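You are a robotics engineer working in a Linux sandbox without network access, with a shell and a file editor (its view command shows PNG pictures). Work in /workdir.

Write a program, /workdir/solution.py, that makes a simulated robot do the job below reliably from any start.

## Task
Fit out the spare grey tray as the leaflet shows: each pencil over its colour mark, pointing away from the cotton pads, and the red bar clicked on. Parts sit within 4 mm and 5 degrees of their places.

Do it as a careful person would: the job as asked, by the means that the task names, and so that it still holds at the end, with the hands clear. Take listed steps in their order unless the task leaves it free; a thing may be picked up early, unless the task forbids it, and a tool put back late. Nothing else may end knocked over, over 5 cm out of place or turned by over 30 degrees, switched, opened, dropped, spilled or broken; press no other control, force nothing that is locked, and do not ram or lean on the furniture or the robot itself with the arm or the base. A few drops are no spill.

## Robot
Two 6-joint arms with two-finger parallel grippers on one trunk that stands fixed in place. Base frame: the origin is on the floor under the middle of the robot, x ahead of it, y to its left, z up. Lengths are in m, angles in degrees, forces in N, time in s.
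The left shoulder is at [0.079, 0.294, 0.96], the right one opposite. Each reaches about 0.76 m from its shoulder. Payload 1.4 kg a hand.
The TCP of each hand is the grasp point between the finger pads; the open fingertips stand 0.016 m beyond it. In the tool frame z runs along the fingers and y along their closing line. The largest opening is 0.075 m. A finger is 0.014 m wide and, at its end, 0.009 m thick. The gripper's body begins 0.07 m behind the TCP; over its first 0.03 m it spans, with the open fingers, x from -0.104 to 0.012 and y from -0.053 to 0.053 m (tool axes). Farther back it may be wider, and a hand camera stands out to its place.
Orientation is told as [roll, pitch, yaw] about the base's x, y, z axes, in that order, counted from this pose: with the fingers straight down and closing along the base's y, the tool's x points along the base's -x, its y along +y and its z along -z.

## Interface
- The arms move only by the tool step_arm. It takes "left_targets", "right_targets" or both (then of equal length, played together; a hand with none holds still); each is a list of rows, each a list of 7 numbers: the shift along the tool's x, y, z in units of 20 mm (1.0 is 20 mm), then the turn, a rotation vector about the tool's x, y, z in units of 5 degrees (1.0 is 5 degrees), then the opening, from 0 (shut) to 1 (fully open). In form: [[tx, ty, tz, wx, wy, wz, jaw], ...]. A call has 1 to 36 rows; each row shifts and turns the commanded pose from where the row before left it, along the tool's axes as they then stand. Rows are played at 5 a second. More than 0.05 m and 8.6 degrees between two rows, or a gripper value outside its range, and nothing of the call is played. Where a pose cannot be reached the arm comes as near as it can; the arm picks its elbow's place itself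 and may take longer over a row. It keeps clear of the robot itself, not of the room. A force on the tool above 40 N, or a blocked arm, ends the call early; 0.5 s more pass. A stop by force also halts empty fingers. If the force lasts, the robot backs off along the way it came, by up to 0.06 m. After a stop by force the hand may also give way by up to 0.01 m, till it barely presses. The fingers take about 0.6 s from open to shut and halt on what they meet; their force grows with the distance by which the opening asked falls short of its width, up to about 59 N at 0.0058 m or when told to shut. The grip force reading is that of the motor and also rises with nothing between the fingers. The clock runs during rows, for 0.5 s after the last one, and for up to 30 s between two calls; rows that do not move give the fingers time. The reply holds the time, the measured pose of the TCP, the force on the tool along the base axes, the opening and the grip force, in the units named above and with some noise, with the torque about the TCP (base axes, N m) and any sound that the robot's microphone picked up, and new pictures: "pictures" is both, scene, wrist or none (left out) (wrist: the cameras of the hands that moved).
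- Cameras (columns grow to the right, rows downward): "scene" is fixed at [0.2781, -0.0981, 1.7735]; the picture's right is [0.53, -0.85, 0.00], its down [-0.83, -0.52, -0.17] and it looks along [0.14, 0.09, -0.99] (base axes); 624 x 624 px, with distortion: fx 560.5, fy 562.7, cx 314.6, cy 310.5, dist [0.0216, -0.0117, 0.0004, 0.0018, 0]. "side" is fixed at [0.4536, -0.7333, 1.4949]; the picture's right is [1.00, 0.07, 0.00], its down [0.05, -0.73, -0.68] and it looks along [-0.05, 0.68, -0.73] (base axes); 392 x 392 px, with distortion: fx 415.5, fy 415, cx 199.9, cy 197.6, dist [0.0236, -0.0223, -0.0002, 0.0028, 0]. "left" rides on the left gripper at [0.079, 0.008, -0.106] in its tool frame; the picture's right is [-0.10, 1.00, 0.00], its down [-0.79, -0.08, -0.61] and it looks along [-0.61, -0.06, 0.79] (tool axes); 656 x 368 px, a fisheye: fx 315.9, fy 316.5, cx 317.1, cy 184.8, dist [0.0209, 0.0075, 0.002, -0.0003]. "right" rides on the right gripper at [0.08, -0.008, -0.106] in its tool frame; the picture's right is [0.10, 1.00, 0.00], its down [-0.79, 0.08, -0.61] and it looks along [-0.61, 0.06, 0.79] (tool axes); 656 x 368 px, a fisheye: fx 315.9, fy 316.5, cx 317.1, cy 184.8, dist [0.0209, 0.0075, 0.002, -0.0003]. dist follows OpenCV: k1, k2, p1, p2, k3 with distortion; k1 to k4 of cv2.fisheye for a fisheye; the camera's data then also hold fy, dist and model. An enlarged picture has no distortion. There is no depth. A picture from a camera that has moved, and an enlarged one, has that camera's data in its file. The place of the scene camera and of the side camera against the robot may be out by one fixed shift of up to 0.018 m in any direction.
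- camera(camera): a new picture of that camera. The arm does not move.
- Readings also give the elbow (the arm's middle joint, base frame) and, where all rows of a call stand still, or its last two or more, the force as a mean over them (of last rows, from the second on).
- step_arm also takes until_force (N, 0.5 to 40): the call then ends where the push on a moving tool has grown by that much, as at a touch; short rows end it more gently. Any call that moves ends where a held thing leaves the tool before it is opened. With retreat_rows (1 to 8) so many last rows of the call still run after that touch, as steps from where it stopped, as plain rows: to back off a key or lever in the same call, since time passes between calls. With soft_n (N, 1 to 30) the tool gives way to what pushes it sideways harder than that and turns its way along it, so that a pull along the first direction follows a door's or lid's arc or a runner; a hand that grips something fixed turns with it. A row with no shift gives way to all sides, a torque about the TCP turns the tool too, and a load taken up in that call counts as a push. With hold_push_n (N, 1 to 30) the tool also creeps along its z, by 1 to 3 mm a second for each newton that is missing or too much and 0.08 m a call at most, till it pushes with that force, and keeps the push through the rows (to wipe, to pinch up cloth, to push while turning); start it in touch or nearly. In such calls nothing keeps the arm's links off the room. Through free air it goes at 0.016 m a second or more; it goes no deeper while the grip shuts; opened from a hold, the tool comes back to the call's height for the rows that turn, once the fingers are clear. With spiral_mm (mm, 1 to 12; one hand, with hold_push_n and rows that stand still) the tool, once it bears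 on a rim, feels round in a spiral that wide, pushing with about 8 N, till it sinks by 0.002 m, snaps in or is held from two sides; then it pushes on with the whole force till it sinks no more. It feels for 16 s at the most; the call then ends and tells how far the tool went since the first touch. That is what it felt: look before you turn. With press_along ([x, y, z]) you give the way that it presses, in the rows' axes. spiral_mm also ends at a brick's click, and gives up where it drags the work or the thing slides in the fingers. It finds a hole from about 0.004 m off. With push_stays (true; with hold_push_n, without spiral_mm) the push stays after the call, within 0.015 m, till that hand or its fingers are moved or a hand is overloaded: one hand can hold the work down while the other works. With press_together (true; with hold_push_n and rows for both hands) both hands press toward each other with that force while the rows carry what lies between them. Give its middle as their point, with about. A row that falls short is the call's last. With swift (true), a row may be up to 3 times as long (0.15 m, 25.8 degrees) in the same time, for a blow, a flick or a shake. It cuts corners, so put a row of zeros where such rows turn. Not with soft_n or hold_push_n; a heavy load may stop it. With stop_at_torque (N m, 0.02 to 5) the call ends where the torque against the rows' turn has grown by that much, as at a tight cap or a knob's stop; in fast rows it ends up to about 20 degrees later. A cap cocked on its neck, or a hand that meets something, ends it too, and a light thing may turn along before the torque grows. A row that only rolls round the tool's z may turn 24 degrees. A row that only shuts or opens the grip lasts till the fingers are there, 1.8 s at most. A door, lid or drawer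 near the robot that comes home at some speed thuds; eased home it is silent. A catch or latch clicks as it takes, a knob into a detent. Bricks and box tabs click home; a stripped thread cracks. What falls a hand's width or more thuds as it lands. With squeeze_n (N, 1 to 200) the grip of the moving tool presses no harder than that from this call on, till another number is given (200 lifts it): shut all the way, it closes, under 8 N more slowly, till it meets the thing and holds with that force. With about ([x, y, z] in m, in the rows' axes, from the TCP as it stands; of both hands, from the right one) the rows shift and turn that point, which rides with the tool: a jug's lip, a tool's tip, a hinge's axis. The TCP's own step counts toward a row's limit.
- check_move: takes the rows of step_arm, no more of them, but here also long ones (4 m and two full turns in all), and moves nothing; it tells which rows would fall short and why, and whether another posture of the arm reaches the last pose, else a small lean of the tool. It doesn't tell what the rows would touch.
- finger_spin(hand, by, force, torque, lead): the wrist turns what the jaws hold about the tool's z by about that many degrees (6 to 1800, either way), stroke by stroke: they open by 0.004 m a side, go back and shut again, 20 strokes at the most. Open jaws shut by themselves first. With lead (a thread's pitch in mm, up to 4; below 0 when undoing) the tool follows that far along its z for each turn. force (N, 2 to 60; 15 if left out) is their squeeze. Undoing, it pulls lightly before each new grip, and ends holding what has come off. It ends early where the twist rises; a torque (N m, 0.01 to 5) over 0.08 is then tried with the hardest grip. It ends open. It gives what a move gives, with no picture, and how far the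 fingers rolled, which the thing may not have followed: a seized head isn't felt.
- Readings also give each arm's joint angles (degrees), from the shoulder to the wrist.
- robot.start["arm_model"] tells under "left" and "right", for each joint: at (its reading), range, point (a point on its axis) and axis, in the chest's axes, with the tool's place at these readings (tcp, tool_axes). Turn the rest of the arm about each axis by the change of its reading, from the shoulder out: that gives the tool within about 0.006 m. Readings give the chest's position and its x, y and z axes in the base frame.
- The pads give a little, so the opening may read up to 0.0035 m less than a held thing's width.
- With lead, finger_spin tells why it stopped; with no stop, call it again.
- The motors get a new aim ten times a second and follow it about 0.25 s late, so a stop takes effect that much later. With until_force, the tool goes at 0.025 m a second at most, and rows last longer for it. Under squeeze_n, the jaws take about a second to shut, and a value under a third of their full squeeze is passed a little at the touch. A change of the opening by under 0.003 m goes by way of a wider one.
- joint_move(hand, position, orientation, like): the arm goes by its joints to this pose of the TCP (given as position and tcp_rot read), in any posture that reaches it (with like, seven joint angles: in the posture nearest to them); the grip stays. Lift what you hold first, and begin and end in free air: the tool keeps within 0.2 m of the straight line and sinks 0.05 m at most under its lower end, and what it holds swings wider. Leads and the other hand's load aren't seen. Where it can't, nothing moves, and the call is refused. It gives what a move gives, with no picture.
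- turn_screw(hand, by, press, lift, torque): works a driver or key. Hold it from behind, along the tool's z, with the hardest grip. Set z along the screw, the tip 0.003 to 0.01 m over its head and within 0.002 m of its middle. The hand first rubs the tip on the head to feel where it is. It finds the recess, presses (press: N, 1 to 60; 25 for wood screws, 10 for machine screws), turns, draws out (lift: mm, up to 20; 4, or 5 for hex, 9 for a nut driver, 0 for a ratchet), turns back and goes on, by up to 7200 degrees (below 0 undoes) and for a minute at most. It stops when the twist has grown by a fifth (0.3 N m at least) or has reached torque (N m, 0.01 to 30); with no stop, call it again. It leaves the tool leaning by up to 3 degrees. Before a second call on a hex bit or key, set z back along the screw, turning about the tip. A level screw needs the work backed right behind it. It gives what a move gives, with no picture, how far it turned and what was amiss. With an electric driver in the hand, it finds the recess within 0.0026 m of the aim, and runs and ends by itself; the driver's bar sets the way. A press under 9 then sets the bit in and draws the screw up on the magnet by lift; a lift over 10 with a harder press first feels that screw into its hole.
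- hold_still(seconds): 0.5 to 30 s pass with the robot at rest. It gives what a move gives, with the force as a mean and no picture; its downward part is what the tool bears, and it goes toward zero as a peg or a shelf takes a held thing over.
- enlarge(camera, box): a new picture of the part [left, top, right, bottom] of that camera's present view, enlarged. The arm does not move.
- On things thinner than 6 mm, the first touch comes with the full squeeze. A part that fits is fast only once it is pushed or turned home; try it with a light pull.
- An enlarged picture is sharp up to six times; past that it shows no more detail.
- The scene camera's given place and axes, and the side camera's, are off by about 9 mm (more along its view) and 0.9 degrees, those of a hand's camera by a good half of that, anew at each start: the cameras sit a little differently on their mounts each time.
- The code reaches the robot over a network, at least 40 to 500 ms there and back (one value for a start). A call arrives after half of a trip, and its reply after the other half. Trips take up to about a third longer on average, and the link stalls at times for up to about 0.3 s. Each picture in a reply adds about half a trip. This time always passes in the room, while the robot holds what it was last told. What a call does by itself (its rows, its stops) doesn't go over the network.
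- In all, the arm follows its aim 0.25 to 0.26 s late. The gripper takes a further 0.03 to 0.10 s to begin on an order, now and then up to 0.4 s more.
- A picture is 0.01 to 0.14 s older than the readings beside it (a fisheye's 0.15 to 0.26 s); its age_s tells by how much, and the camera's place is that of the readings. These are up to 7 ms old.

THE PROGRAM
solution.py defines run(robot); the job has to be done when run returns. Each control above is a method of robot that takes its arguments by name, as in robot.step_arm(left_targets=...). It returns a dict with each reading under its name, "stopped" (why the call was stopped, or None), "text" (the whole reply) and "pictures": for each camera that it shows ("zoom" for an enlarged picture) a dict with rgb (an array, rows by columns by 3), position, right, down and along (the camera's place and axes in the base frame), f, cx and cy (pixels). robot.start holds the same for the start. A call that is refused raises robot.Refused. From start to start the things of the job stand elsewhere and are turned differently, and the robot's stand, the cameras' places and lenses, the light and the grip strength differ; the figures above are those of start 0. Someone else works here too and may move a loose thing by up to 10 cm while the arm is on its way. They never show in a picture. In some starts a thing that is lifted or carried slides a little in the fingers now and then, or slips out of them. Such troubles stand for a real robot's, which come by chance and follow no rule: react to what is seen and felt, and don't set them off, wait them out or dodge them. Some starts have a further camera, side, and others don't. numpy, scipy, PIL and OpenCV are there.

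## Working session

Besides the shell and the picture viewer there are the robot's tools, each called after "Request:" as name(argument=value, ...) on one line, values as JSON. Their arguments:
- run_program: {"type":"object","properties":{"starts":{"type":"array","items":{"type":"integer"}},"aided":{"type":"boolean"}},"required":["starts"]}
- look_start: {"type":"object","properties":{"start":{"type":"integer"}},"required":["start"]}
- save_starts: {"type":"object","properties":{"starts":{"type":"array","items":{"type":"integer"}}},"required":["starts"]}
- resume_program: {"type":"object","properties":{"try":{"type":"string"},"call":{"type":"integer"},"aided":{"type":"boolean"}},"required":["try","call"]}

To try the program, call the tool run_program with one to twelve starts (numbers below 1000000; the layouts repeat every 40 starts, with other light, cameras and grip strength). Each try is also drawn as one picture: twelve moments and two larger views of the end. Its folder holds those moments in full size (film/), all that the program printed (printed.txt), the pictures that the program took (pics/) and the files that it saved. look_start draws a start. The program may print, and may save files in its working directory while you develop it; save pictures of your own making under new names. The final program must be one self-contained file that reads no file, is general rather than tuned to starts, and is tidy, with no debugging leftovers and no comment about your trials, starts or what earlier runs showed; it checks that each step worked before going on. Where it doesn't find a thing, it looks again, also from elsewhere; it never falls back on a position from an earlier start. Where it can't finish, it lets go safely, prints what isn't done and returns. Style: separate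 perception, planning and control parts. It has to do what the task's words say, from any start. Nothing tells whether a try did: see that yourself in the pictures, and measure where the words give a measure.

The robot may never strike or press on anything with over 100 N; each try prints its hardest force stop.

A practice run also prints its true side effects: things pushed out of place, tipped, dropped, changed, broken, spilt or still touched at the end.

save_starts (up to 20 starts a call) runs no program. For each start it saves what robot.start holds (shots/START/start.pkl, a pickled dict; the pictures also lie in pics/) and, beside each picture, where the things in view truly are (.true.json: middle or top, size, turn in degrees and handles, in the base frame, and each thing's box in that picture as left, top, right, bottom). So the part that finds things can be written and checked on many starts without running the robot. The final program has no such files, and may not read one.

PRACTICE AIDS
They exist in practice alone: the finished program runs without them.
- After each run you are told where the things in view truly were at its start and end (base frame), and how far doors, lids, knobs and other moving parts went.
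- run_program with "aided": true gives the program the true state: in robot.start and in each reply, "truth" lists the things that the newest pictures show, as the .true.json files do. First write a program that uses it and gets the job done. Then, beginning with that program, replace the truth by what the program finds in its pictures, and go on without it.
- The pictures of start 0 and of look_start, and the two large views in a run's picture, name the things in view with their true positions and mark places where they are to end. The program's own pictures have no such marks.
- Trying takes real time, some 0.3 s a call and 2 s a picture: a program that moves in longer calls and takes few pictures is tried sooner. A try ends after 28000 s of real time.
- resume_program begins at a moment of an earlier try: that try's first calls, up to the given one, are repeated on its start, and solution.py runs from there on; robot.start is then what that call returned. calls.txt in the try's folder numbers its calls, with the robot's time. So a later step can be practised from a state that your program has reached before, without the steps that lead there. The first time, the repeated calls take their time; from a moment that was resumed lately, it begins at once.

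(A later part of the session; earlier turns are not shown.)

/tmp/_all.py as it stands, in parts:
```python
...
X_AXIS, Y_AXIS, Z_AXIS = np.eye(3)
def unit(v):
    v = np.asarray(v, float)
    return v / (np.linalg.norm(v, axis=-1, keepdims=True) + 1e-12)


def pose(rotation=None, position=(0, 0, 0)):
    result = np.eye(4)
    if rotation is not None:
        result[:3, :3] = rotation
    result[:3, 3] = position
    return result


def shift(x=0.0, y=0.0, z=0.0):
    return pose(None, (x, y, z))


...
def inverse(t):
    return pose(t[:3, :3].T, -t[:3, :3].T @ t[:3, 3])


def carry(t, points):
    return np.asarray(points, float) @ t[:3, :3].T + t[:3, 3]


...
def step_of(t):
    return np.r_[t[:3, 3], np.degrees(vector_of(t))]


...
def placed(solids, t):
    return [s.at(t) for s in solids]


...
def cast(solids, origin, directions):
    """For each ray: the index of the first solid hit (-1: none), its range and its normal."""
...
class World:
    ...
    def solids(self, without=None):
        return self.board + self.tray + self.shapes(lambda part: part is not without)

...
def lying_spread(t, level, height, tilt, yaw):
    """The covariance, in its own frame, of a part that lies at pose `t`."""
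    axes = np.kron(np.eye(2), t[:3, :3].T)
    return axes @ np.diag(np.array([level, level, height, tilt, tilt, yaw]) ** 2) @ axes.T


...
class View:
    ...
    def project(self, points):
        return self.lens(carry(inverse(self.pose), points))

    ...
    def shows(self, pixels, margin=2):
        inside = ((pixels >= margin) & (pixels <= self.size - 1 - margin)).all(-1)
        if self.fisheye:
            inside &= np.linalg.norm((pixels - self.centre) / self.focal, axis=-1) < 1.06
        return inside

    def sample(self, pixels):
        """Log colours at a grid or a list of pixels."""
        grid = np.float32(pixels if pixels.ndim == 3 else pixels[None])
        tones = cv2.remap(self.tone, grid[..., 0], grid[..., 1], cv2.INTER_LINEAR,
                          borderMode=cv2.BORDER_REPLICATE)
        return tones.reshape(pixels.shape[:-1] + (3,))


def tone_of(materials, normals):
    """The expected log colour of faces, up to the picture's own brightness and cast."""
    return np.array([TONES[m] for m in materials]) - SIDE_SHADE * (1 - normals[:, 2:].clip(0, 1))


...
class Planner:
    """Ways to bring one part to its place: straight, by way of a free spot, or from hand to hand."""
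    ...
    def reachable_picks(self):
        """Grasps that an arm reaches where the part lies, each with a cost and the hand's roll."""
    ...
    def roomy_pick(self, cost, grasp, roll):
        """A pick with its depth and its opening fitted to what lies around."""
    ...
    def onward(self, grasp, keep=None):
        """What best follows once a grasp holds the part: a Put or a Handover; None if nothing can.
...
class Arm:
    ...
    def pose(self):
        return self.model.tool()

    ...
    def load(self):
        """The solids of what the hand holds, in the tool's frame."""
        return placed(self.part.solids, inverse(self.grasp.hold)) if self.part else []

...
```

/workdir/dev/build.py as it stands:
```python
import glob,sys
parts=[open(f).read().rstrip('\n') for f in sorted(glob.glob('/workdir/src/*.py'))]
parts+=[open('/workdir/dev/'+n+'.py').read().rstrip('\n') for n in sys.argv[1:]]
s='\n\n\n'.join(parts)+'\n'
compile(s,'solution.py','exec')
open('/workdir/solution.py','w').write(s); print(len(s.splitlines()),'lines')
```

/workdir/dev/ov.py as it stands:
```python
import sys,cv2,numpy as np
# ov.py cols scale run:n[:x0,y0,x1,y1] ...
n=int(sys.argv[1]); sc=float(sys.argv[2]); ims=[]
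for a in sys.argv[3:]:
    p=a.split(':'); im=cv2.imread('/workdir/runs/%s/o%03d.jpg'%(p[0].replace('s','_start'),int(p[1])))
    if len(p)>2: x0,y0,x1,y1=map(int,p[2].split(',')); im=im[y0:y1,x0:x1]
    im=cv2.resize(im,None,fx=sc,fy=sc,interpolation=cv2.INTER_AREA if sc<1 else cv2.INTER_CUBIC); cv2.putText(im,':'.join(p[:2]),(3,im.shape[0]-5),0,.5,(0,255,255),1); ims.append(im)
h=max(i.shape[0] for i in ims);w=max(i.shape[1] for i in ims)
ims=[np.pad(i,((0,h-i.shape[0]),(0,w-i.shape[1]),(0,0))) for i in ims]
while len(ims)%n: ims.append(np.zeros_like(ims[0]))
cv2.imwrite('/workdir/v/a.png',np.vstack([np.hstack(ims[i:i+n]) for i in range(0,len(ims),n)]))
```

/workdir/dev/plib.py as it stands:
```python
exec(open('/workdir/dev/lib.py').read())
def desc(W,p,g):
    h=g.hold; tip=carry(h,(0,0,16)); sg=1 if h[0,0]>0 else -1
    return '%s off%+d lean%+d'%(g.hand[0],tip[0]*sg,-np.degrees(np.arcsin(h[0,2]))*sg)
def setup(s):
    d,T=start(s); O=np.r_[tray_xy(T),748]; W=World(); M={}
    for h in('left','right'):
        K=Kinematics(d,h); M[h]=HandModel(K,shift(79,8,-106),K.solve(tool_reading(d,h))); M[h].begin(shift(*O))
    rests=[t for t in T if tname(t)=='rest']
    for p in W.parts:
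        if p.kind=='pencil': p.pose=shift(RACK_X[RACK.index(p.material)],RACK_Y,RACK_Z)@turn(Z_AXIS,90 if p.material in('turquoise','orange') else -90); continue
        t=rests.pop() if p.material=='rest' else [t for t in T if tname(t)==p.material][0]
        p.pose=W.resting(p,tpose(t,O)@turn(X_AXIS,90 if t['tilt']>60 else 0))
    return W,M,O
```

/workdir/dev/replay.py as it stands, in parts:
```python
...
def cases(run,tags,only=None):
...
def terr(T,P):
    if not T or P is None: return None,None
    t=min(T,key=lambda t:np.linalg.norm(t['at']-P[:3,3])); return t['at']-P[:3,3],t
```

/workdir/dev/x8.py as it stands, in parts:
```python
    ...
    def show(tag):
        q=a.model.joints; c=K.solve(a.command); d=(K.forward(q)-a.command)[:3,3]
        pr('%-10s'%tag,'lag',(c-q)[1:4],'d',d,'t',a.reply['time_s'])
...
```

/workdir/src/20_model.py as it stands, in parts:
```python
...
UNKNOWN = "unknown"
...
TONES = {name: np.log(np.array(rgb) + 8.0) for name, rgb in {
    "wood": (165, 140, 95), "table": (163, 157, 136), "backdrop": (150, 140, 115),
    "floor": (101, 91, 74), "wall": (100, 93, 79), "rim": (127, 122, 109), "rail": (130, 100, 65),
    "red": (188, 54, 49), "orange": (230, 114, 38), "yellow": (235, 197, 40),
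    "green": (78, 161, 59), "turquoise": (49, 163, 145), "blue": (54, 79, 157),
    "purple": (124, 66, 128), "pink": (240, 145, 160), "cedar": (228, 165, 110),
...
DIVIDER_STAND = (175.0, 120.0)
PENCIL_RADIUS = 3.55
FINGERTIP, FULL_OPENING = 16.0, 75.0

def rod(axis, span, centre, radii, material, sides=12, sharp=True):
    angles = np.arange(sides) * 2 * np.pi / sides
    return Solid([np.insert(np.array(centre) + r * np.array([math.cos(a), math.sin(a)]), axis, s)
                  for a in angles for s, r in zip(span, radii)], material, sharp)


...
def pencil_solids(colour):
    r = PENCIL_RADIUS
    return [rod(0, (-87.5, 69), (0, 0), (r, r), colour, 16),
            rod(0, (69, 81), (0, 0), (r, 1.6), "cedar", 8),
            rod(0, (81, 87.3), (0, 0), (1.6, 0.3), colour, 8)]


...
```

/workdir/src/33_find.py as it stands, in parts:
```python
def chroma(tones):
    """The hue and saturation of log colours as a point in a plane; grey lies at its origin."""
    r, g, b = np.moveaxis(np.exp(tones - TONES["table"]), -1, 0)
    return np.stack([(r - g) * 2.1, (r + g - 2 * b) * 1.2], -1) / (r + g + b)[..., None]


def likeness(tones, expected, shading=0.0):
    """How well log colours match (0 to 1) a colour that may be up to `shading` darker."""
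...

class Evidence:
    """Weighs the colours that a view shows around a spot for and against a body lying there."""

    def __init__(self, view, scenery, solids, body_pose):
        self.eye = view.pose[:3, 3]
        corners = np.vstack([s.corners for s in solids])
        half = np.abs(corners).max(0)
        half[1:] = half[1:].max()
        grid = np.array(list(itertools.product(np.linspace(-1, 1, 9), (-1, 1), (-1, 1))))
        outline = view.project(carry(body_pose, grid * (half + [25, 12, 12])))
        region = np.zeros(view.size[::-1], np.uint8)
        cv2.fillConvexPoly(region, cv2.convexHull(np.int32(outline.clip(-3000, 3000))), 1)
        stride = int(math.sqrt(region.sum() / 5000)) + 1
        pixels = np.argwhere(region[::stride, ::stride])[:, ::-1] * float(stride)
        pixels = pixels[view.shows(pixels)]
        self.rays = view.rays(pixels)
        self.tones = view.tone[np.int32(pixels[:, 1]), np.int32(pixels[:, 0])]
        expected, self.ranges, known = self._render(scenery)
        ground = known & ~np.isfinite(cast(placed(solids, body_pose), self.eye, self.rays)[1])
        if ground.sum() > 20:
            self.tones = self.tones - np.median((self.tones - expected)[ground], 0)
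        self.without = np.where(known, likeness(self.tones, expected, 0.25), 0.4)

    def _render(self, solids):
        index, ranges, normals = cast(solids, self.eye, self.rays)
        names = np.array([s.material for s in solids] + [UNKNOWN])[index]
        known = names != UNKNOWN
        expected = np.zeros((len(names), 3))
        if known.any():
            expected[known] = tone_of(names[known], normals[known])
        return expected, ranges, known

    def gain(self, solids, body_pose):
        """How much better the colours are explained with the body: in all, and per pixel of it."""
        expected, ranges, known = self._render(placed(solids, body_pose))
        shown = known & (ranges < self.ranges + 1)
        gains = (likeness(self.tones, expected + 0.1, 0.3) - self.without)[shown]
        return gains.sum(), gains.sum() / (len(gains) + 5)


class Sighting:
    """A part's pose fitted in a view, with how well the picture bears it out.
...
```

View /workdir/v/a.png

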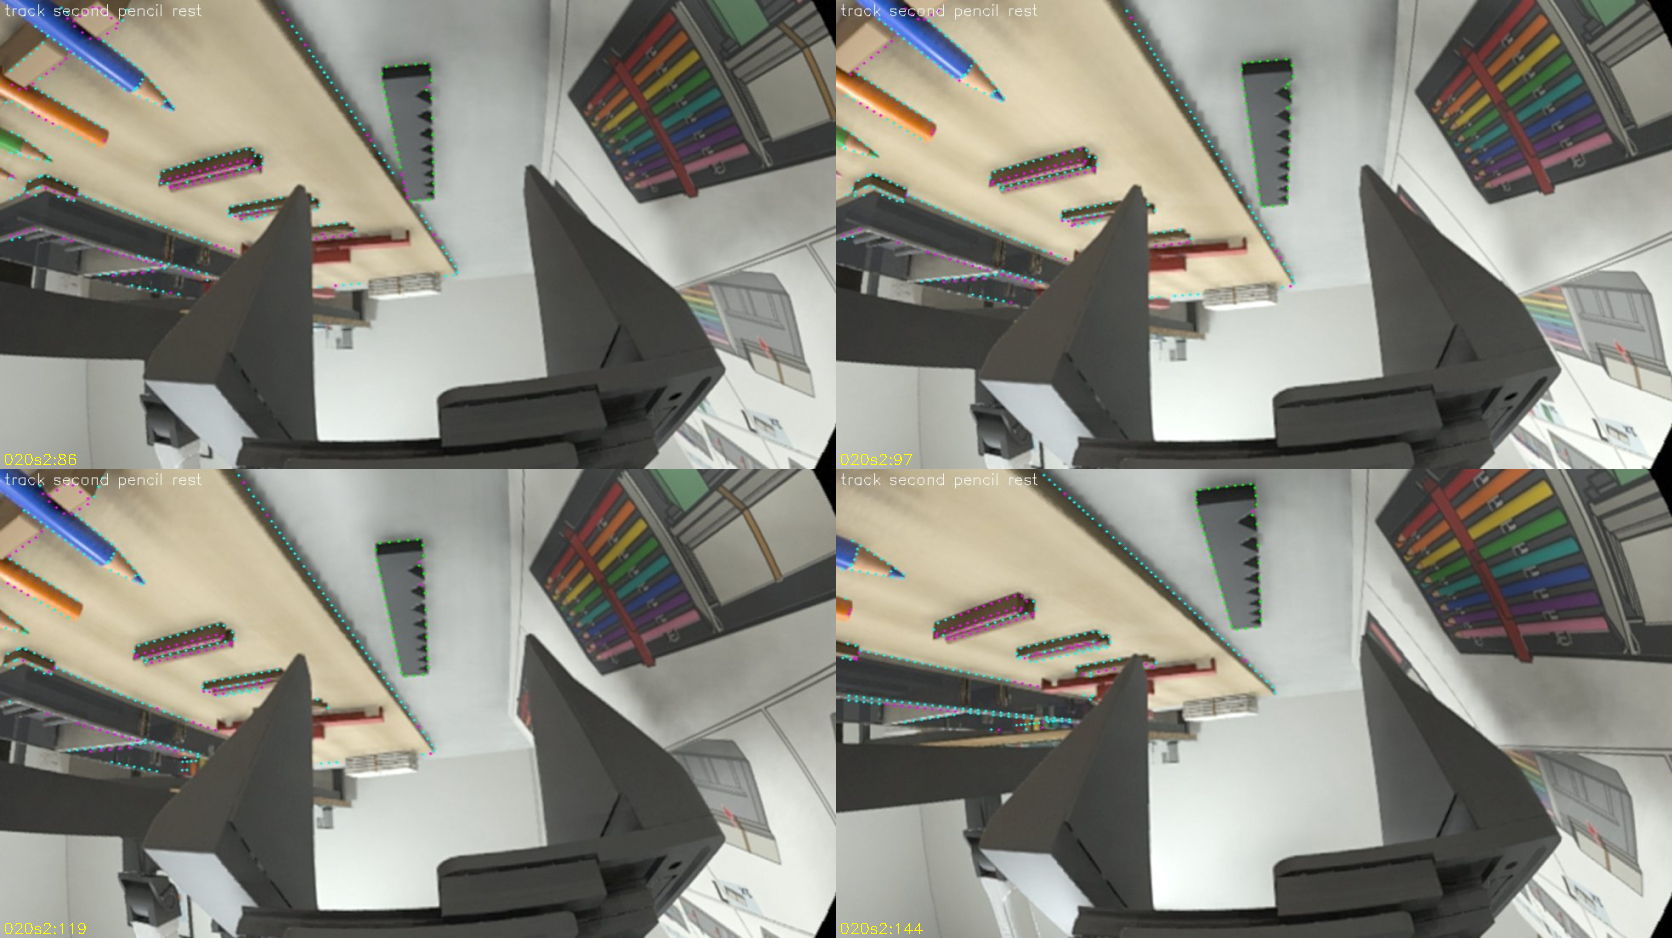

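```bash
cd /workdir && cat > dev/t35.py <<'EOF'
exec(open('/workdir/dev/plib.py').read())
for s,name in ((2,'rest'),(5,'rest'),(14,'bar')):
    W,M,O=setup(s)
    p=[q for q in W.parts if q.material==name and q.pose[2,2]<.5][0]
    P=Planner(W,M,p); print(s,step_of(p.pose).round(),'finishers',[(desc(W,p,g),round(g.cost,1)) for g in P.finishers])
    best={}
    for cost,g,roll in P.reachable_picks():
        h=g.hold; tip=carry(h,(0,0,16)); sg=1 if h[0,0]>0 else -1; lean=round(-np.degrees(np.arcsin(h[0,2]))*sg)
        best.setdefault((g.hand,lean),[]).append((cost,g,roll))
    for k in sorted(best):
        out=[]
        for cost,g,roll in sorted(best[k],key=lambda o:o[0])[:5]:
            pk=P.roomy_pick(cost,g,roll); o=pk and pk.cost<np.inf and P.onward(pk.grasp)
            out.append('%s r%d %.1f/%.1f/%s'%(desc(W,p,g).split()[1],roll,cost,pk.cost,'%.1f'%o.cost if o else '-'))
        print('  ',k,' | '.join(out),flush=True)
EOF
python dev/t35.py | cut -c1-260
```

```text
2 [274.  81.  -1.  60. -80. -76.] finishers [('r off+31 lean-29', np.float64(7.0)), ('r off-31 lean-10', np.float64(3.7)), ('r off-31 lean+0', np.float64(3.8)), ('r off+15 lean-29', np.float64(2.7)), ('r off+0 lean-29', np.float64(3.0)), ('r off+0 lean-20', npTraceback (most recent call last):
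  File "/workdir/dev/t35.py", line 14, in <module>
    out.append('%s r%d %.1f/%.1f/%s'%(desc(W,p,g).split()[1],roll,cost,pk.cost,'%.1f'%o.cost if o else '-'))
                                                                       ^^^^^^^
AttributeError: 'NoneType' object has no attribute 'cost'
```

```bash
cd /workdir && sed -i "s/roll,cost,pk.cost,/roll,cost,pk.cost if pk else -1,/; s/round(g.cost,1))/float(round(g.cost,1)))/" dev/t35.py && python dev/t35.py | cut -c1-250
```

```text
2 [274.  81.  -1.  60. -80. -76.] finishers [('r off+31 lean-29', 7.0), ('r off-31 lean-10', 3.7), ('r off-31 lean+0', 3.8), ('r off+15 lean-29', 2.7), ('r off+0 lean-29', 3.0), ('r off+0 lean-20', 2.3), ('r off+15 lean-29', 2.7), ('r off-31 lean-10'
   ('left', -30) off+15 r12 3.1/-1.0/- | off+31 r12 3.5/-1.0/- | off+0 r12 4.1/inf/- | off+46 r12 4.2/-1.0/- | off+15 r0 5.8/-1.0/-
   ('left', -20) off+15 r12 1.9/-1.0/- | off+31 r12 2.3/-1.0/- | off+46 r12 3.0/-1.0/- | off+0 r12 3.4/inf/- | off-15 r12 4.8/inf/-
   ('left', -10) off+15 r12 1.1/-1.0/- | off+31 r12 1.5/-1.0/- | off+46 r12 2.3/-1.0/- | off+0 r12 2.8/-1.0/- | off+15 r21 3.1/-1.0/-
   ('left', 0) off+15 r12 1.0/-1.0/- | off+31 r12 1.7/-1.0/- | off+0 r12 2.0/-1.0/- | off+31 r12 2.4/6.6/11.7 | off+15 r21 2.4/-1.0/-
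   ('left', 10) off+15 r12 1.3/inf/- | off+31 r12 1.6/5.6/11.2 | off+0 r12 1.8/-1.0/- | off+0 r12 2.1/-1.0/- | off+46 r12 2.2/6.5/10.3
   ('left', 20) off+0 r12 1.7/inf/- | off+15 r12 1.9/inf/- | off+31 r12 2.3/6.3/10.5 | off+46 r12 3.0/7.3/10.3 | off-15 r12 4.8/-1.0/-
   ('left', 28) off+0 r12 2.7/inf/- | off+15 r12 2.8/inf/- | off+31 r12 3.2/7.3/10.3 | off-15 r12 3.5/-1.0/- | off+46 r12 3.9/8.3/10.3
   ('left', 36) off+0 r12 4.0/inf/- | off+15 r12 4.1/inf/- | off-15 r12 4.1/-1.0/- | off+31 r12 4.5/7.6/10.3 | off+46 r12 5.2/9.6/10.3
   ('left', 46) off+0 r12 6.0/-1.0/- | off+15 r12 6.2/-1.0/- | off-15 r12 6.2/-1.0/- | off+31 r12 6.6/-1.0/- | off-31 r12 6.6/-1.0/-
   ('right', -30) off-46 r38 15.5/-1.0/-
   ('right', -10) off+46 r30 6.6/-1.0/- | off+31 r38 8.4/-1.0/- | off+46 r38 8.8/-1.0/- | off+31 r30 9.3/-1.0/- | off+15 r38 9.8/-1.0/-
   ('right', 0) off+31 r21 3.2/-1.0/- | off+46 r21 3.5/-1.0/- | off+15 r30 4.8/-1.0/- | off+15 r21 5.1/-1.0/- | off+31 r30 5.1/-1.0/-
   ('right', 10) off+31 r12 1.6/-1.0/- | off+15 r12 1.9/-1.0/- | off+46 r12 2.2/-1.0/- | off+15 r21 2.6/-1.0/- | off+0 r21 2.9/-1.0/-
   ('right', 20) off+0 r12 1.7/-1.0/- | off+15 r12 1.9/-1.0/- | off+31 r0 2.0/3.9/- | off+31 r12 2.3/-1.0/- | off+46 r0 2.3/4.0/-
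   ('right', 28) off+15 r0 2.1/4.2/- | off+0 r0 2.2/4.7/- | off+31 r0 2.5/4.5/- | off+46 r0 3.2/5.0/- | off-15 r12 3.5/inf/-
   ('right', 36) off+0 r0 3.2/5.8/- | off-15 r0 3.4/7.5/- | off+15 r0 3.4/5.6/- | off+31 r0 3.8/5.8/- | off+46 r0 4.5/6.4/-
   ('right', 46) off+0 r0 5.3/8.3/- | off-15 r0 5.4/10.1/- | off+15 r0 5.4/7.7/- | off-31 r0 5.8/7.9/- | off+31 r0 5.8/8.0/-
5 [307. 187.  -5.  43. 100. 100.] finishers [('r off+31 lean+0', 0.5), ('r off+31 lean-10', 0.8), ('r off-31 lean+0', 3.4), ('r off-31 lean-10', 3.7), ('l off-15 lean-20', 8.7), ('r off+15 lean+0', 0.1), ('r off+15 lean-10', 0.4), ('l off+0 lean-20',
   ('left', 10) off+46 r-38 13.4/-1.0/-
   ('left', 20) off+46 r-21 5.1/-1.0/- | off+31 r-30 6.6/-1.0/- | off+46 r-30 6.8/-1.0/- | off+31 r-38 8.9/-1.0/- | off+15 r-38 9.2/-1.0/-
   ('left', 28) off+31 r-12 4.0/inf/- | off+46 r-12 4.0/-1.0/- | off+31 r-21 4.8/-1.0/- | off+15 r-21 4.8/-1.0/- | off+15 r-30 6.7/-1.0/-
   ('left', 36) off+15 r-12 4.1/-1.0/- | off+31 r0 4.2/6.6/9.0 | off+46 r0 4.5/inf/- | off+0 r-12 4.5/-1.0/- | off+31 r-12 4.5/-1.0/-
   ('left', 46) off+0 r0 5.3/-1.0/- | off+15 r0 5.4/-1.0/- | off+31 r0 5.8/-1.0/- | off-15 r0 6.0/-1.0/- | off-15 r-12 6.2/-1.0/-
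14 [ 285. -108.   -2.   76.   75.   64.] finishers [('l off+62 lean-10', 5.6), ('l off+31 lean+0', 4.0), ('r off+31 lean-29', 2.7), ('r off+46 lean-29', 5.8), ('l off-31 lean+0', 3.7), ('l off-46 lean+0', 3.9), ('r off-31 lean-10', 3.6), ('r off-31 l
   ('left', 10) off+61 r-38 11.5/14.7/-
   ('left', 20) off+61 r-30 8.4/9.7/13.8 | off+31 r-38 9.4/12.7/- | off+46 r-38 9.4/12.7/- | off+61 r-38 10.1/13.4/13.8 | off+46 r-30 11.5/12.8/-
   ('left', 28) off+46 r-30 7.7/9.0/- | off+31 r-30 7.8/9.1/- | off+62 r-30 8.3/9.6/13.3 | off+15 r-38 9.6/inf/- | off+31 r-38 9.8/13.1/-
   ('left', 36) off+46 r-21 7.3/7.5/12.9 | off+62 r-21 7.5/7.7/12.5 | off+31 r-30 8.3/9.7/- | off+15 r-30 8.3/12.0/- | off+46 r-30 8.8/11.7/13.1
   ('left', 46) off+31 r-21 8.0/-1.0/- | off+15 r-21 8.4/-1.0/- | off+62 r-12 8.5/8.7/12.7 | off+46 r-21 8.5/-1.0/- | off+46 r-12 9.0/-1.0/-
   ('right', -30) off+15 r0 2.6/2.7/- | off+31 r0 2.7/inf/- | off+46 r0 3.3/3.6/- | off+62 r0 4.1/4.1/- | off+0 r0 4.2/4.4/-
   ('right', -20) off+31 r0 1.8/3.8/- | off+15 r0 1.8/1.9/13.9 | off+15 r-12 1.9/1.9/13.9 | off+31 r-12 2.2/3.4/- | off+46 r0 2.4/2.4/-
   ('right', -10) off+15 r-12 1.3/1.3/13.6 | off+31 r-12 1.4/2.7/11.9 | off+31 r-12 1.7/2.9/- | off+46 r-12 2.0/2.0/11.9 | off+46 r-12 2.0/2.1/14.9
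   ('right', 0) off+15 r-12 0.9/0.9/12.1 | off+15 r-12 1.0/1.0/12.4 | off+31 r-12 1.2/2.3/14.6 | off+31 r-12 1.2/2.3/11.7 | off+46 r-12 1.7/1.8/12.9
   ('right', 10) off+15 r-12 1.1/1.1/12.9 | off+15 r-12 1.2/1.2/11.9 | off+31 r-12 1.4/2.0/12.4 | off+31 r-12 1.8/2.4/11.6 | off+46 r-12 2.0/2.0/12.0
   ('right', 20) off+15 r-12 1.8/1.8/- | off+31 r-12 2.2/2.3/12.3 | off+46 r-12 2.7/2.8/12.2 | off+31 r0 3.2/3.6/12.3 | off+46 r0 3.3/3.3/12.2
   ('right', 28) off+15 r-12 2.8/2.8/- | off+0 r-12 3.0/3.0/- | off+31 r0 3.1/3.3/12.5 | off+31 r-12 3.1/3.1/12.5 | off+46 r0 3.5/3.5/12.5
   ('right', 36) off+0 r-12 4.0/4.0/- | off+31 r0 4.0/4.1/12.5 | off+0 r0 4.1/4.3/- | off+15 r-12 4.1/4.1/- | off+15 r0 4.1/4.3/-
   ('right', 46) off+0 r0 5.6/5.9/- | off-15 r0 5.7/6.0/- | off+15 r0 5.7/6.1/15.3 | off+31 r0 5.9/5.9/- | off+15 r-12 6.1/6.3/15.3
```

```bash
cd /workdir && awk '/===== second pencil rest/,/===== pink pencil/' runs/020_start5/out.txt | grep -v "creep\|plan" | cut -c1-150 | head -50
```

```text
[80 210] ===== second pencil rest r291
[85 236]  look l 0.83 306  (-1.6 -0.2 -2.0) open 74.9
[85 236]   track second pencil rest sh 0.90 n 27 g 0.70 d (5.1 -1.1 3.4 0.2 -1.1 -1.7)   TRUE-est (3.8 -5.7 -3.5) tilt 90 h6
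[86 249]    jaw 33.6 -> 33.9 0.1
[89 254]    jaw 0.0 -> 16.9 26.2
[91 257]   HANDOVER (3.1 3.0 109.1 37.4 13.6 38.4) r tip(-31.0 0.0 -3.7) z(0.0 0.0 -10.0) w6.0
[93 264]  look l 0.76 380  (3.6 0.8 -4.7) open 16.9
[93 264]   in_hand second pencil rest sh 1.00 n 7 g 0.12 d (1.4 -1.7 -0.1 0.0 -0.3 -0.9) FAILED  TRUE-est (-3.7 -7.0 -0.9) tilt 40 h21
[93 264] PRINT second pencil rest: it does not show in the hand
[93 264]   free_hands
[94 269]   lower (115.0 100.0 -4.7 69.3 69.3 69.3)
[99 276]    jaw 25.6 -> 25.7 0.1
[102 281] ===== second pencil rest r376
[107 306]  look r 0.83 345  (1.7 0.7 0.1) open 75.1
[107 306]   track second pencil rest sh 0.99 n 68 g 0.61 d (-6.9 -4.6 1.3 -0.3 0.4 -0.1)   TRUE-est (-0.5 -1.3 -0.3) tilt 90 h6
[108 317]    jaw 33.6 -> 37.9 0.1
[111 322]    jaw 0.0 -> 17.2 26.4
[113 326]   HANDOVER (50.2 94.0 98.1 30.2 52.4 110.8) l tip(31.0 -0.0 -1.3) z(-5.9 0.0 -8.1) w6.0
[115 330]  look r 0.81 437  (-1.7 -0.3 -1.5) open 17.2
[115 330]   in_hand second pencil rest sh 1.00 n 45 g 0.45 d (-0.0 -0.1 0.1 -0.1 -0.3 -0.3)   TRUE-est (-0.2 -1.5 0.6) tilt 51 h16
[116 335]    jaw 30.0 -> 29.6 0.1
[119 344]  look l 0.83 506  (3.0 -0.2 -2.2) open 29.6
[119 344]   offered second pencil rest sh 0.80 n 12 g 0.15 d (-1.8 1.7 -3.8 0.3 -0.5 -0.8) FAILED  TRUE-est (1.3 2.1 1.6) tilt 51 h16
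[119 344] PRINT second pencil rest: the other hand does not see it
[119 344]   free_hands
[120 346]    jaw 34.6 -> 35.0 0.1
[125 362]   lower (115.0 175.0 -9.0 69.3 69.3 69.3)
[128 368]    jaw 25.6 -> 26.0 0.0
[131 372] ===== second pencil rest r483
[136 398]  look l 0.86 354  (-0.1 1.3 0.3) open 74.8
[136 398]   track second pencil rest sh 0.98 n 52 g 0.41 d (1.1 0.1 0.8 -0.1 0.4 0.3)   TRUE-est (-1.0 -1.5 -0.1) tilt 90 h6
[137 412]    jaw 33.6 -> 33.5 0.0
[141 419]    jaw 0.0 -> 16.8 26.2
[143 421]   HANDOVER (6.6 95.0 99.0 42.7 15.5 37.9) r tip(-31.0 0.0 -3.7) z(0.0 0.0 -10.0) w6.0
[145 428]  look l 0.84 493  (0.9 -0.1 -0.2) open 16.8
[145 428]   in_hand second pencil rest sh 0.95 n 18 g 0.22 d (-2.1 -1.5 -0.8 0.2 -0.7 -0.1)   TRUE-est (0.7 -0.4 1.5) tilt 45 h18
[146 432]    jaw 30.0 -> 31.7 0.0
[149 441]  look r 0.80 429  (2.5 0.4 -0.4) open 30.2
[149 441]   offered second pencil rest sh 0.88 n 43 g 0.13 d (1.6 2.0 0.5 1.0 -0.2 -0.1)   TRUE-est (0.2 -2.2 -0.2) tilt 45 h17
[151 445]  look r 0.87 460  (-0.1 0.0 0.3) open 30.2
[151 445]   offered second pencil rest sh 0.96 n 52 g 0.07 d (1.9 0.5 -5.3 0.9 0.1 -0.3)   TRUE-est (1.5 -6.7 3.1) tilt 45 h17
[154 452]    jaw 0.0 -> 5.4 28.2
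[155 454]    jaw 29.6 -> 29.9 0.1
[161 473]  look r 0.82 783  (-1.3 0.4 0.6) open 5.4
[161 473]   in_hand second pencil rest sh 0.60 n 15 g 0.20 d (0.3 0.3 0.5 -0.3 0.3 -0.4)   TRUE-est (-2.6 -2.5 5.4) tilt 1 h20
[163 476]  look r 0.81 797  (-0.5 0.1 0.8) open 5.4
[163 476]   in_hand second pencil rest sh 0.67 n 16 g 0.17 d (-0.1 0.1 0.1 -0.1 0.1 -0.1)   TRUE-est (-2.7 -2.6 4.9) tilt 7 h34
[169 488]  look r 0.79 755  (0.0 0.1 0.3) open 5.4
[169 488]   in_hand second pencil rest sh 0.67 n 16 g 0.17 d (0.2 0.0 0.1 0.0 0.1 -0.2)   TRUE-est (-3.8 -2.6 3.8) tilt 5 h28
[174 497]  look r 0.75 715  (-0.0 0.1 0.2) open 5.4
```

```bash
cd /workdir && python dev/ov.py 2 0.8 020s5:85 020s5:93 020s5:119 020s5:149 020s5:151 020s5:161
```

```text
(no output)
```

View /workdir/v/a.png

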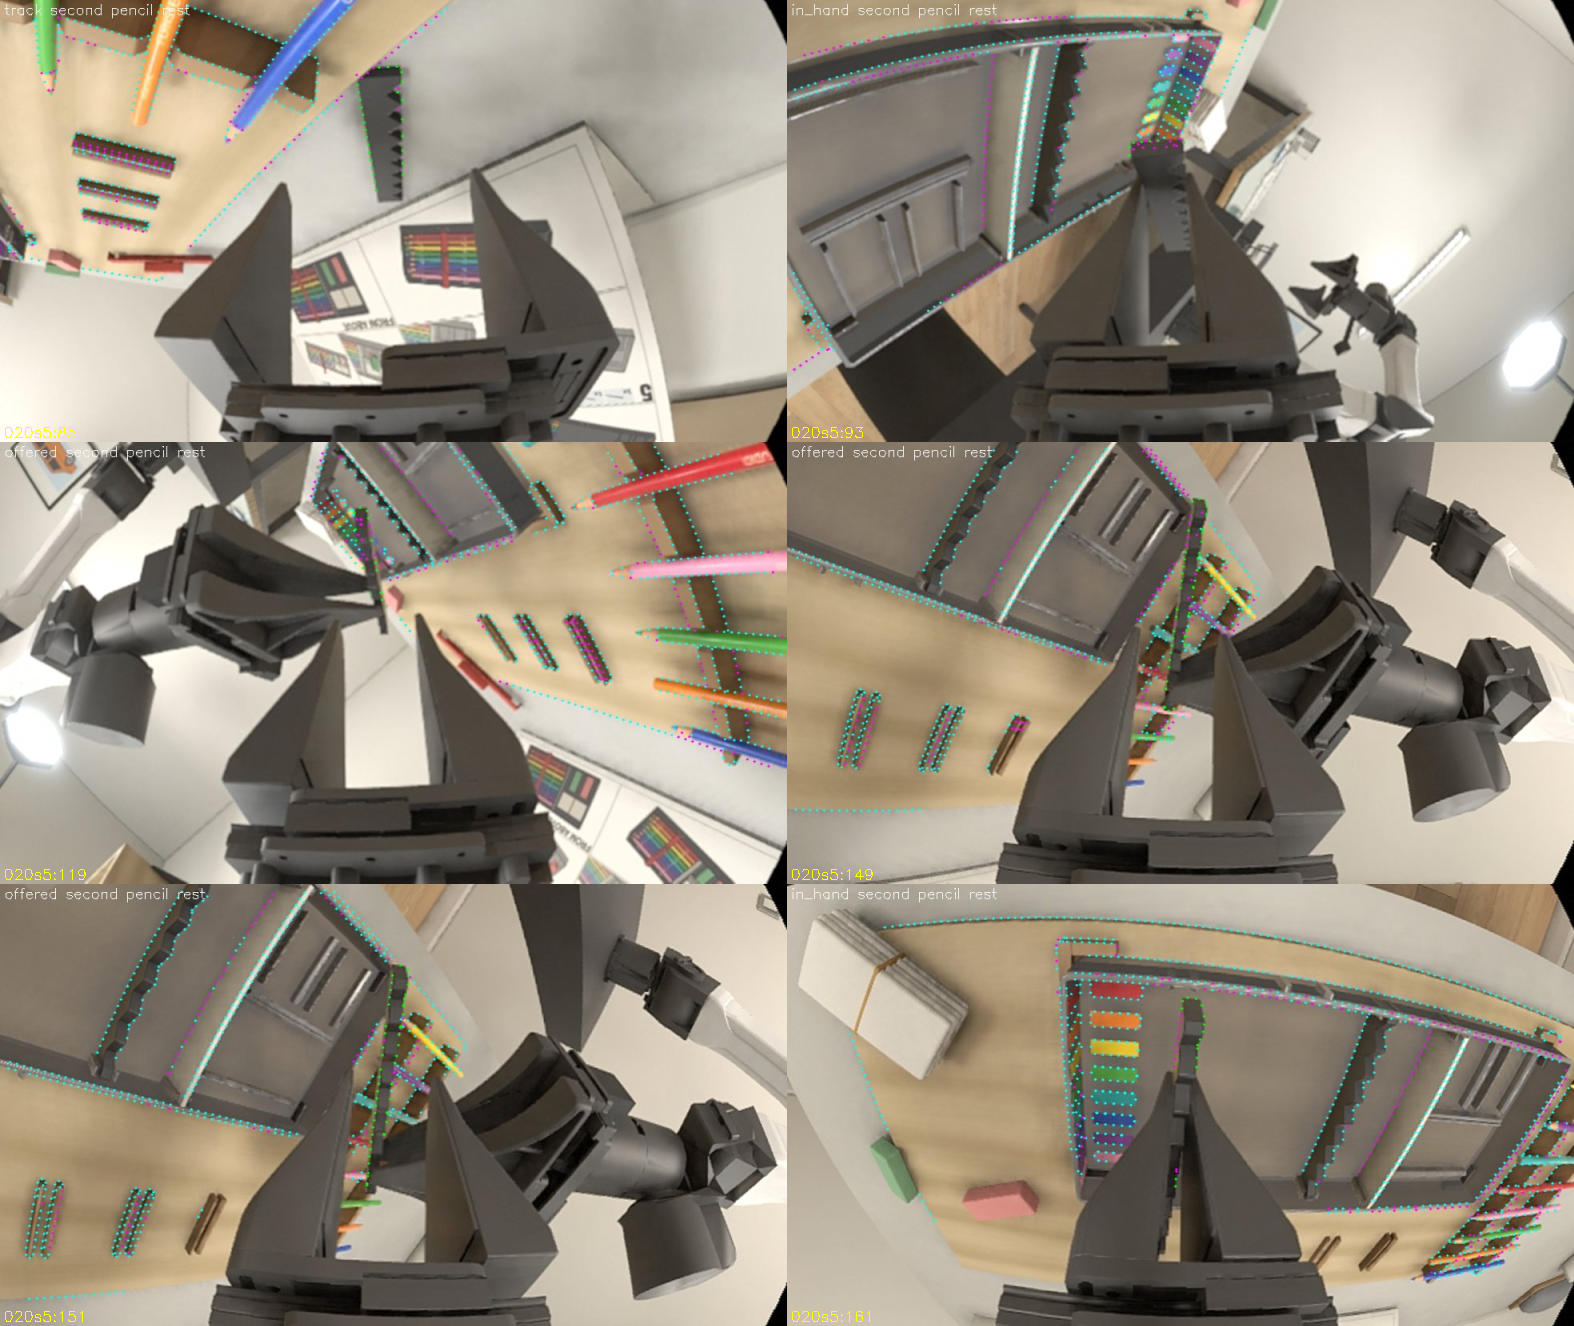

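```bash
cd /workdir && grep -B5 -m1 "does not show in the hand" runs/020_start8/out.txt | cut -c1-150; grep -B9 "pads: it does not sit" runs/020_start5/out.txt | cut -c1-150 | head -12;  grep -B7 "fingers have" runs/020_start9/out.txt | cut -c1-150; grep -B7 "does not sit" runs/020_start1/out.txt | cut -c1-150
```

```text
[250 611]    creep (0.1 0.5 -0.6 -0.1 0.2 -0.0) F (-0.1 0.4 1.0)
[251 613]    jaw 0.0 -> 6.0 48.1
[252 614]    creep (1.2 0.8 0.5 -0.0 0.1 0.1) F (0.1 -0.2 -1.4)
[255 621]  look l 0.92 713  (0.1 -1.2 -0.7) open 6.1
[255 621]   in_hand red pencil sh 1.00 n 3 g 0.51 d (-0.8 -0.0 0.4 -0.0 0.5 -0.0) FAILED  TRUE-est (-1.4 0.5 1.2) tilt 21 h11
[255 621] PRINT red pencil: it does not show in the hand
[375 964]    creep (-2.1 0.5 -1.7 -0.2 0.2 0.1) F (-0.5 0.8 -0.8)
[376 965]    creep (-1.9 0.8 -1.5 -0.1 0.1 0.1) F (1.5 -0.6 -1.0)
[377 966]    creep (-0.5 0.1 -0.4 -0.2 0.2 0.0) F (-1.7 -1.5 3.4)
[378 968]    jaw 51.0 -> 51.5 0.0
[379 969]    creep (-0.2 0.8 -0.1 0.0 -0.0 0.1) F (0.7 0.9 -1.3)
[382 973]  look r 0.82 398  (-0.2 0.1 0.5) open 75.1
[382 973]   in_place cotton pads sh 0.65 n 49 g 0.68 d (-0.1 2.3 -0.1 -0.2 0.7 -0.1)   TRUE-est (0.8 -0.9 -0.5) tilt 0 h25
[384 979]  look r 0.88 961  (-0.8 1.0 0.2) open 75.1
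[384 979]   in_place cotton pads sh 0.66 n 45 g 0.76 d (0.2 3.4 -0.3 0.1 0.1 -0.3)   TRUE-est (1.9 -1.2 -0.3) tilt 0 h25
[384 979] PRINT cotton pads: it does not sit in its place
[144 340]   track pink pencil sh 0.99 n 70 g 0.73 d (-0.0 -0.2 -0.0 0.0 -0.0 0.0)   TRUE-est (-0.2 -0.1 1.1) tilt 1 h8
[144 340]   plan 2.9 l tip(-31.0 0.0 -3.8) z(0.0 0.0 -10.0) w7.1 open 23 roll 0
[145 347]    jaw 23.1 -> 22.5 0.0
[147 350]    creep (-1.0 1.4 3.8 0.1 0.4 0.0) F (-0.4 -1.6 6.9)
[148 352]    creep (-1.7 1.3 3.3 0.2 0.6 0.1) F (0.3 -0.6 4.8)
[149 353]    creep (-1.7 1.2 3.4 0.3 0.6 0.0) F (0.1 0.3 4.7)
[150 355]    jaw 0.0 -> 0.0 13.2
[150 355] PRINT pink pencil: the fingers have not shut on it
--
[249 573]  look l 0.88 398  (0.2 0.3 0.4) open 75.0
[249 573]   track yellow pencil sh 0.99 n 69 g 0.78 d (0.0 -0.7 -0.0 0.0 -0.0 0.1)   TRUE-est (-0.5 -1.9 1.0) tilt 6 h8
[249 573]   plan 2.1 l tip(-31.0 0.0 -3.8) z(0.0 0.0 -10.0) w7.1 open 23 roll 0
[250 579]    jaw 23.1 -> 23.3 0.2
[252 582]    creep (-0.1 1.4 5.4 0.3 -0.5 0.4) F (-2.4 -1.7 12.1)
[253 584]    creep (-0.5 1.3 5.3 0.4 -0.4 0.2) F (-2.3 -2.5 10.7)
[254 585]    creep (-0.6 1.1 5.1 0.3 -0.0 0.1) F (-4.0 -0.8 9.7)
[254 585] PRINT yellow pencil: the fingers have met something
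--
[260 596]  look l 0.89 405  (0.2 0.2 0.3) open 74.9
[260 596]   track yellow pencil sh 0.99 n 66 g 0.79 d (0.0 0.0 -0.0 0.0 -0.0 -0.1)   TRUE-est (-0.5 -1.9 1.0) tilt 6 h8
[260 596]   plan 2.1 l tip(-31.0 0.0 -3.8) z(0.0 0.0 -10.0) w7.1 open 23 roll 0
[261 602]    jaw 23.1 -> 22.6 0.0
[263 605]    creep (0.4 0.7 5.1 0.1 -0.2 0.1) F (-3.2 -0.3 12.0)
[264 606]    creep (0.3 0.9 5.2 0.2 -0.2 0.0) F (-1.1 -1.1 11.3)
[265 607]    creep (0.3 0.9 5.4 0.2 -0.2 0.0) F (-0.9 -2.2 11.9)
[265 607] PRINT yellow pencil: the fingers have met something
[112 252]    creep (1.9 1.7 5.2 0.3 -1.0 0.1) F (-2.4 -0.1 6.4)
[113 253]    jaw 13.0 -> 13.3 0.0
[114 254]    creep (-0.3 0.3 1.9 0.1 -0.2 0.1) F (0.6 0.5 0.0)
[117 258]  look r 0.80 655  (-0.9 -1.3 2.1) open 74.7
[117 258]   in_place second pencil rest sh 0.87 n 75 g 0.51 d (-0.2 2.3 0.0 -0.0 0.0 0.6)   TRUE-est (5.2 -0.3 13.1) tilt 12 h44
[119 264]  look r 0.92 435  (-1.2 0.3 0.0) open 74.7
[119 264]   in_place second pencil rest sh 0.82 n 45 g 0.25 d (3.9 9.5 0.5 0.2 -1.0 6.5)   TRUE-est (1.1 -7.5 12.6) tilt 12 h44
[119 264] PRINT second pencil rest: it does not sit in its place
--
[353 743]    creep (0.7 1.6 5.9 0.2 -0.3 0.1) F (0.1 0.2 4.6)
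[354 745]    jaw 30.6 -> 31.0 0.1
[355 746]    creep (1.2 1.1 2.0 0.0 -0.0 -0.0) F (0.1 -0.8 -0.9)
[358 750]  look r 0.87 948  (1.2 -0.1 0.5) open 74.8
[358 750]   in_place pink eraser sh 1.00 n 7 g 0.89 d (2.4 -0.3 -0.1 -0.0 -0.3 0.4) FAILED  TRUE-est (1.6 0.8 3.5) tilt 7 h22
[360 755]  look r 0.92 367  (0.5 -0.8 -0.9) open 74.8
[360 755]   in_place pink eraser sh 0.91 n 30 g 0.76 d (2.6 1.7 0.1 0.0 -0.7 4.8)   TRUE-est (1.4 -1.2 3.3) tilt 7 h22
[360 755] PRINT pink eraser: it does not sit in its place
```

```bash
cd /workdir && python - <<'EOF'
p='src/20_model.py'; s=open(p).read()
s=s.replace("PENCIL_RADIUS = 3.55\n","PENCIL_RADIUS, PAINT = 3.55, (-87.5, 69.0)\n")
s=s.replace("""rod(0, (-87.5, 69), (0, 0), (r, r), colour, 16),
            rod(0, (69, 81),""","""rod(0, PAINT, (0, 0), (r, r), colour, 16),
            rod(0, (PAINT[1], 81),""")
open(p,'w').write(s)
p='src/33_find.py'; s=open(p).read()
s=s.replace('''        expected, self.ranges, known = self._render(scenery)
        ground = known & ~np.isfinite(cast(placed(solids, body_pose), self.eye, self.rays)[1])
        if ground.sum() > 20:
            self.tones = self.tones - np.median((self.tones - expected)[ground], 0)
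        self.without = np.where(known, likeness(self.tones, expected, 0.25), 0.4)

    def _render(self, solids):
        index, ranges, normals = cast(solids, self.eye, self.rays)
        names = np.array([s.material for s in solids] + [UNKNOWN])[index]
        known = names != UNKNOWN
        expected = np.zeros((len(names), 3))
        if known.any():
            expected[known] = tone_of(names[known], normals[known])
        return expected, ranges, known
''','''        expected, self.ranges, known = render(scenery, self.eye, self.rays)
        ground = known & ~np.isfinite(cast(placed(solids, body_pose), self.eye, self.rays)[1])
        self.tint = np.median((self.tones - expected)[ground], 0) if ground.sum() > 20 else np.zeros(3)
        self.tones = self.tones - self.tint
        self.without = np.where(known, likeness(self.tones, expected, 0.25), 0.4)
''')
s=s.replace("self._render(placed(solids, body_pose))","render(placed(solids, body_pose), self.eye, self.rays)")
s=s.replace('''class Evidence:''','''def render(solids, eye, rays):
    """What rays meet: its expected log colour, its range, and whether its colour is known."""
    index, ranges, normals = cast(solids, eye, rays)
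    names = np.array([s.material for s in solids] + [UNKNOWN])[index]
    known = names != UNKNOWN
    expected = np.zeros((len(names), 3))
    if known.any():
        expected[known] = tone_of(names[known], normals[known])
    return expected, ranges, known


def paint_end(view, part, t, scenery, tint, side):
    """Where a pencil's paint ends, near the blunt end (`side` -1) or the point (1) of a pose.

    Gives how far along the pencil that is from where it is expected, the variance of this, and
    how much more what follows looks like bare wood than like the scenery; None if it does not show.
    """
    step, eye = 0.5, view.pose[:3, 3]
    outward = np.arange(-30, 32, step)
    local_eye = carry(inverse(t), eye)
    facing = unit(local_eye * [0, 1, 1])
    line = (PAINT[side > 0] + side * outward)[:, None] * X_AXIS + PENCIL_RADIUS * facing
    points = carry(t, line + np.array([0, -1.3, 1.3])[:, None, None] * np.cross(X_AXIS, facing))
    pixels = view.project(points)
    tones = view.sample(pixels).mean(0) - tint
    behind, ranges, known = render(scenery, eye, unit(points[0] - eye))
    shown = view.shows(pixels[0]) & (ranges > np.linalg.norm(points[0] - eye, axis=1) - 1)
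    hues, nominal = chroma(tones), chroma(TONES[part.material])
    painted = shown & (outward < 0) & (np.linalg.norm(hues - nominal, axis=1) < 0.5 * np.linalg.norm(nominal))
    if painted.sum() < 8:
        return None
    foreign = np.linalg.norm(hues - np.median(hues[painted], 0), axis=1) / np.linalg.norm(nominal)
    foreign = ndimage.uniform_filter1d(np.minimum(foreign, 1.0) * shown, 7)
    rise = np.roll(foreign, -4) - np.roll(np.maximum.accumulate(foreign), 4)
    rise[~ndimage.binary_erosion(shown, iterations=7)] = 0
    k = rise.argmax()
    if rise[k] < 0.2:
        return None
    bare = np.flatnonzero(shown & (np.abs(outward - outward[k] - 4.5) < 3))
    wood = likeness(tones[bare], TONES["cedar"], 0.4) - np.where(known, likeness(tones, behind, 0.25), 0.4)[bare]
    slant = (local_eye - line[k]) @ X_AXIS / ((local_eye - line[k]) @ facing)
    pixel = step / np.linalg.norm(pixels[0, k + 1] - pixels[0, k])
    return side * outward[k], 0.2 + pixel ** 2 + 2 * slant ** 2, wood.mean()


class Evidence:''')
open(p,'w').write(s)
EOF
python dev/build.py dbg; cat > dev/r12.py <<'EOF'
exec(open('/workdir/dev/replay.py').read())
rng=np.random.default_rng(0); out=[]
for run in sys.argv[2:]:
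    for s,v,L,part,arm,T in cases(run,['in_place','track','in_hand']):
        if part.kind!='pencil' or not T: continue
        P={'in_place':lambda:part.goal,'track':lambda:part.pose,'in_hand':lambda:arm.pose@inverse(arm.grasp.hold)}[s['tag']]()
        if P is None: continue
        e0,t=terr(T,P); loc=P[:3,:3].T@e0
        if np.hypot(*loc[1:])>4.5 or abs(loc[0])>12: continue
        sc=L.world.solids(part)+v.hand; ev=Evidence(v,sc,part.solids,P)
        sp=lying_spread(P,1.5,.5,.5,1.5)
        P=Sighting(v,part,P,sp,sc,ev,s['tag']!='in_hand').pose; loc=P[:3,:3].T@terr(T,P)[0]
        d=rng.uniform(-10,10); Q=P@shift(loc[0]-d)
        for side in(-1,1):
            r=paint_end(v,part,Q,sc,ev.tint,side)
            out.append((s['tag'],side,run,s['n'],part.material,None if r is None else (r[0]-d,r[1],r[2]),loc[0]))
pickle.dump(out,open(sys.argv[1],'wb'))
EOF
cat > dev/r13.py <<'EOF'
import pickle,numpy as np
np.set_printoptions(precision=2,suppress=True,linewidth=170)
O=pickle.load(open('/tmp/e1.pkl','rb'))+pickle.load(open('/tmp/e2.pkl','rb'))
for tag in('track','in_hand','in_place'):
    for side in(-1,1):
        A=[o for o in O if o[0]==tag and o[1]==side]; R=np.array([o[5] for o in A if o[5]])
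        if len(R)==0: print(tag,side,len(A),0); continue
        print(tag,side,len(A),len(R),'err',np.percentile(R[:,0],[0,5,25,50,75,95,100]),'sd',np.sqrt(np.percentile(R[:,1],[5,50,95])),'wood',np.percentile(R[:,2],[0,5,50,95,100]))
        print('    ',[(o[2],o[3],o[4],round(float(o[5][0]),1)) for o in A if o[5] and abs(o[5][0]-np.median(R[:,0]))>2.5*max(1,np.sqrt(o[5][1]))][:8])
EOF
(python dev/r12.py /tmp/e1.pkl 020s1 020s3 020s5 019s0 019s6 & python dev/r12.py /tmp/e2.pkl 020s7 020s8 020s9 019s1 019s3; wait); python dev/r13.py
```

```text
2410 lines
track -1 69 64 err [-2.98 -2.4  -1.24 -0.62 -0.23  0.52 17.6 ] sd [0.7  0.73 0.88] wood [-0.53 -0.52 -0.33 -0.01  0.77]
     [('020s7', 212, 'pink', 17.6)]
track 1 69 45 err [-2.96 -1.28 -0.4   0.05  0.82  1.45  1.85] sd [0.85 2.04 2.64] wood [-0.12  0.1   0.54  0.81  0.85]
     []
in_hand -1 64 58 err [-4.34 -3.11 -1.75 -0.95  0.17  1.1  16.68] sd [0.64 0.67 0.95] wood [-0.95 -0.88 -0.69  0.    0.99]
     [('019s6', 247, 'red', -4.3), ('020s7', 220, 'pink', 16.7), ('020s9', 319, 'red', 2.1)]
in_hand 1 64 6 err [-1.76 -1.71 -1.41 -0.6  -0.31 15.12 20.26] sd [0.7  0.82 1.57] wood [-0.02  0.15  0.9   0.96  0.97]
     [('020s8', 277, 'red', 20.3)]
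in_place -1 156 133 err [-3.6  -2.73 -1.81 -1.14 -0.01  1.19 16.67] sd [0.72 1.39 1.68] wood [-0.89 -0.84 -0.44  0.01  0.99]
     [('020s1', 382, 'turquoise', 1.4), ('020s1', 410, 'red', 3.6), ('020s7', 227, 'pink', 16.7), ('020s9', 212, 'blue', 1.5)]
in_place 1 156 129 err [-4.14 -2.09 -0.8  -0.01  0.55  1.19  1.71] sd [0.81 1.66 2.31] wood [0.17 0.78 0.93 0.99 1.  ]
     [('019s6', 318, 'green', -3.5)]
```

```bash
cd /workdir && cat > dev/r14.py <<'EOF'
import pickle,numpy as np
np.set_printoptions(precision=1,suppress=True,linewidth=170)
O=pickle.load(open('/tmp/e1.pkl','rb'))+pickle.load(open('/tmp/e2.pkl','rb'))
for run in sorted({o[2] for o in O}):
    print(run,*['%s%+d %5.1f±%.1f'%(tag[:5],side,np.median(e),np.std(e)) for tag,side in(('track',-1),('track',1),('in_hand',-1),('in_place',-1),('in_place',1)) for e in [[o[5][0] for o in O if o[2]==run and o[0]==tag and o[1]==side and o[5] and abs(o[5][0])<8]] if e])
EOF
python dev/r14.py; python dev/ov.py 3 1.2 020s8:277:300,0,700,330 020s1:410:300,0,700,330 019s6:247:300,0,700,330
```

```text
019s0 track-1  -1.2±0.7 track+1   0.5±0.7 in_ha-1  -1.6±0.7 in_pl-1  -2.0±0.9 in_pl+1  -0.9±0.8
019s6 track-1  -1.0±0.9 track+1   0.4±0.9 in_ha-1  -2.5±0.9 in_pl-1  -2.1±0.6 in_pl+1  -0.7±1.0
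020s1 track-1  -0.4±0.6 track+1   0.3±0.7 in_ha-1  -0.8±0.6 in_pl-1   0.1±1.1 in_pl+1   0.6±0.5
020s3 track-1  -0.5±0.5 track+1  -0.2±1.2 in_ha-1  -0.3±0.4 in_pl-1  -0.8±0.9 in_pl+1   0.0±0.7
020s5 track-1  -1.3±1.4 track+1   0.1±0.7 in_ha-1  -1.6±0.8 in_pl-1  -1.7±0.6 in_pl+1  -1.0±1.1
020s7 track-1  -0.3±0.7 track+1   0.3±0.7 in_ha-1  -2.5±0.0 in_pl-1  -1.6±0.5 in_pl+1  -0.0±0.9
020s8 track-1  -0.4±0.3 track+1  -0.6±1.0 in_ha-1  -0.0±0.8 in_pl-1  -0.1±0.6 in_pl+1   0.1±0.6
020s9 track-1  -0.5±0.6 in_ha-1   0.5±0.7 in_pl-1   0.3±0.9 in_pl+1   0.8±0.4
```

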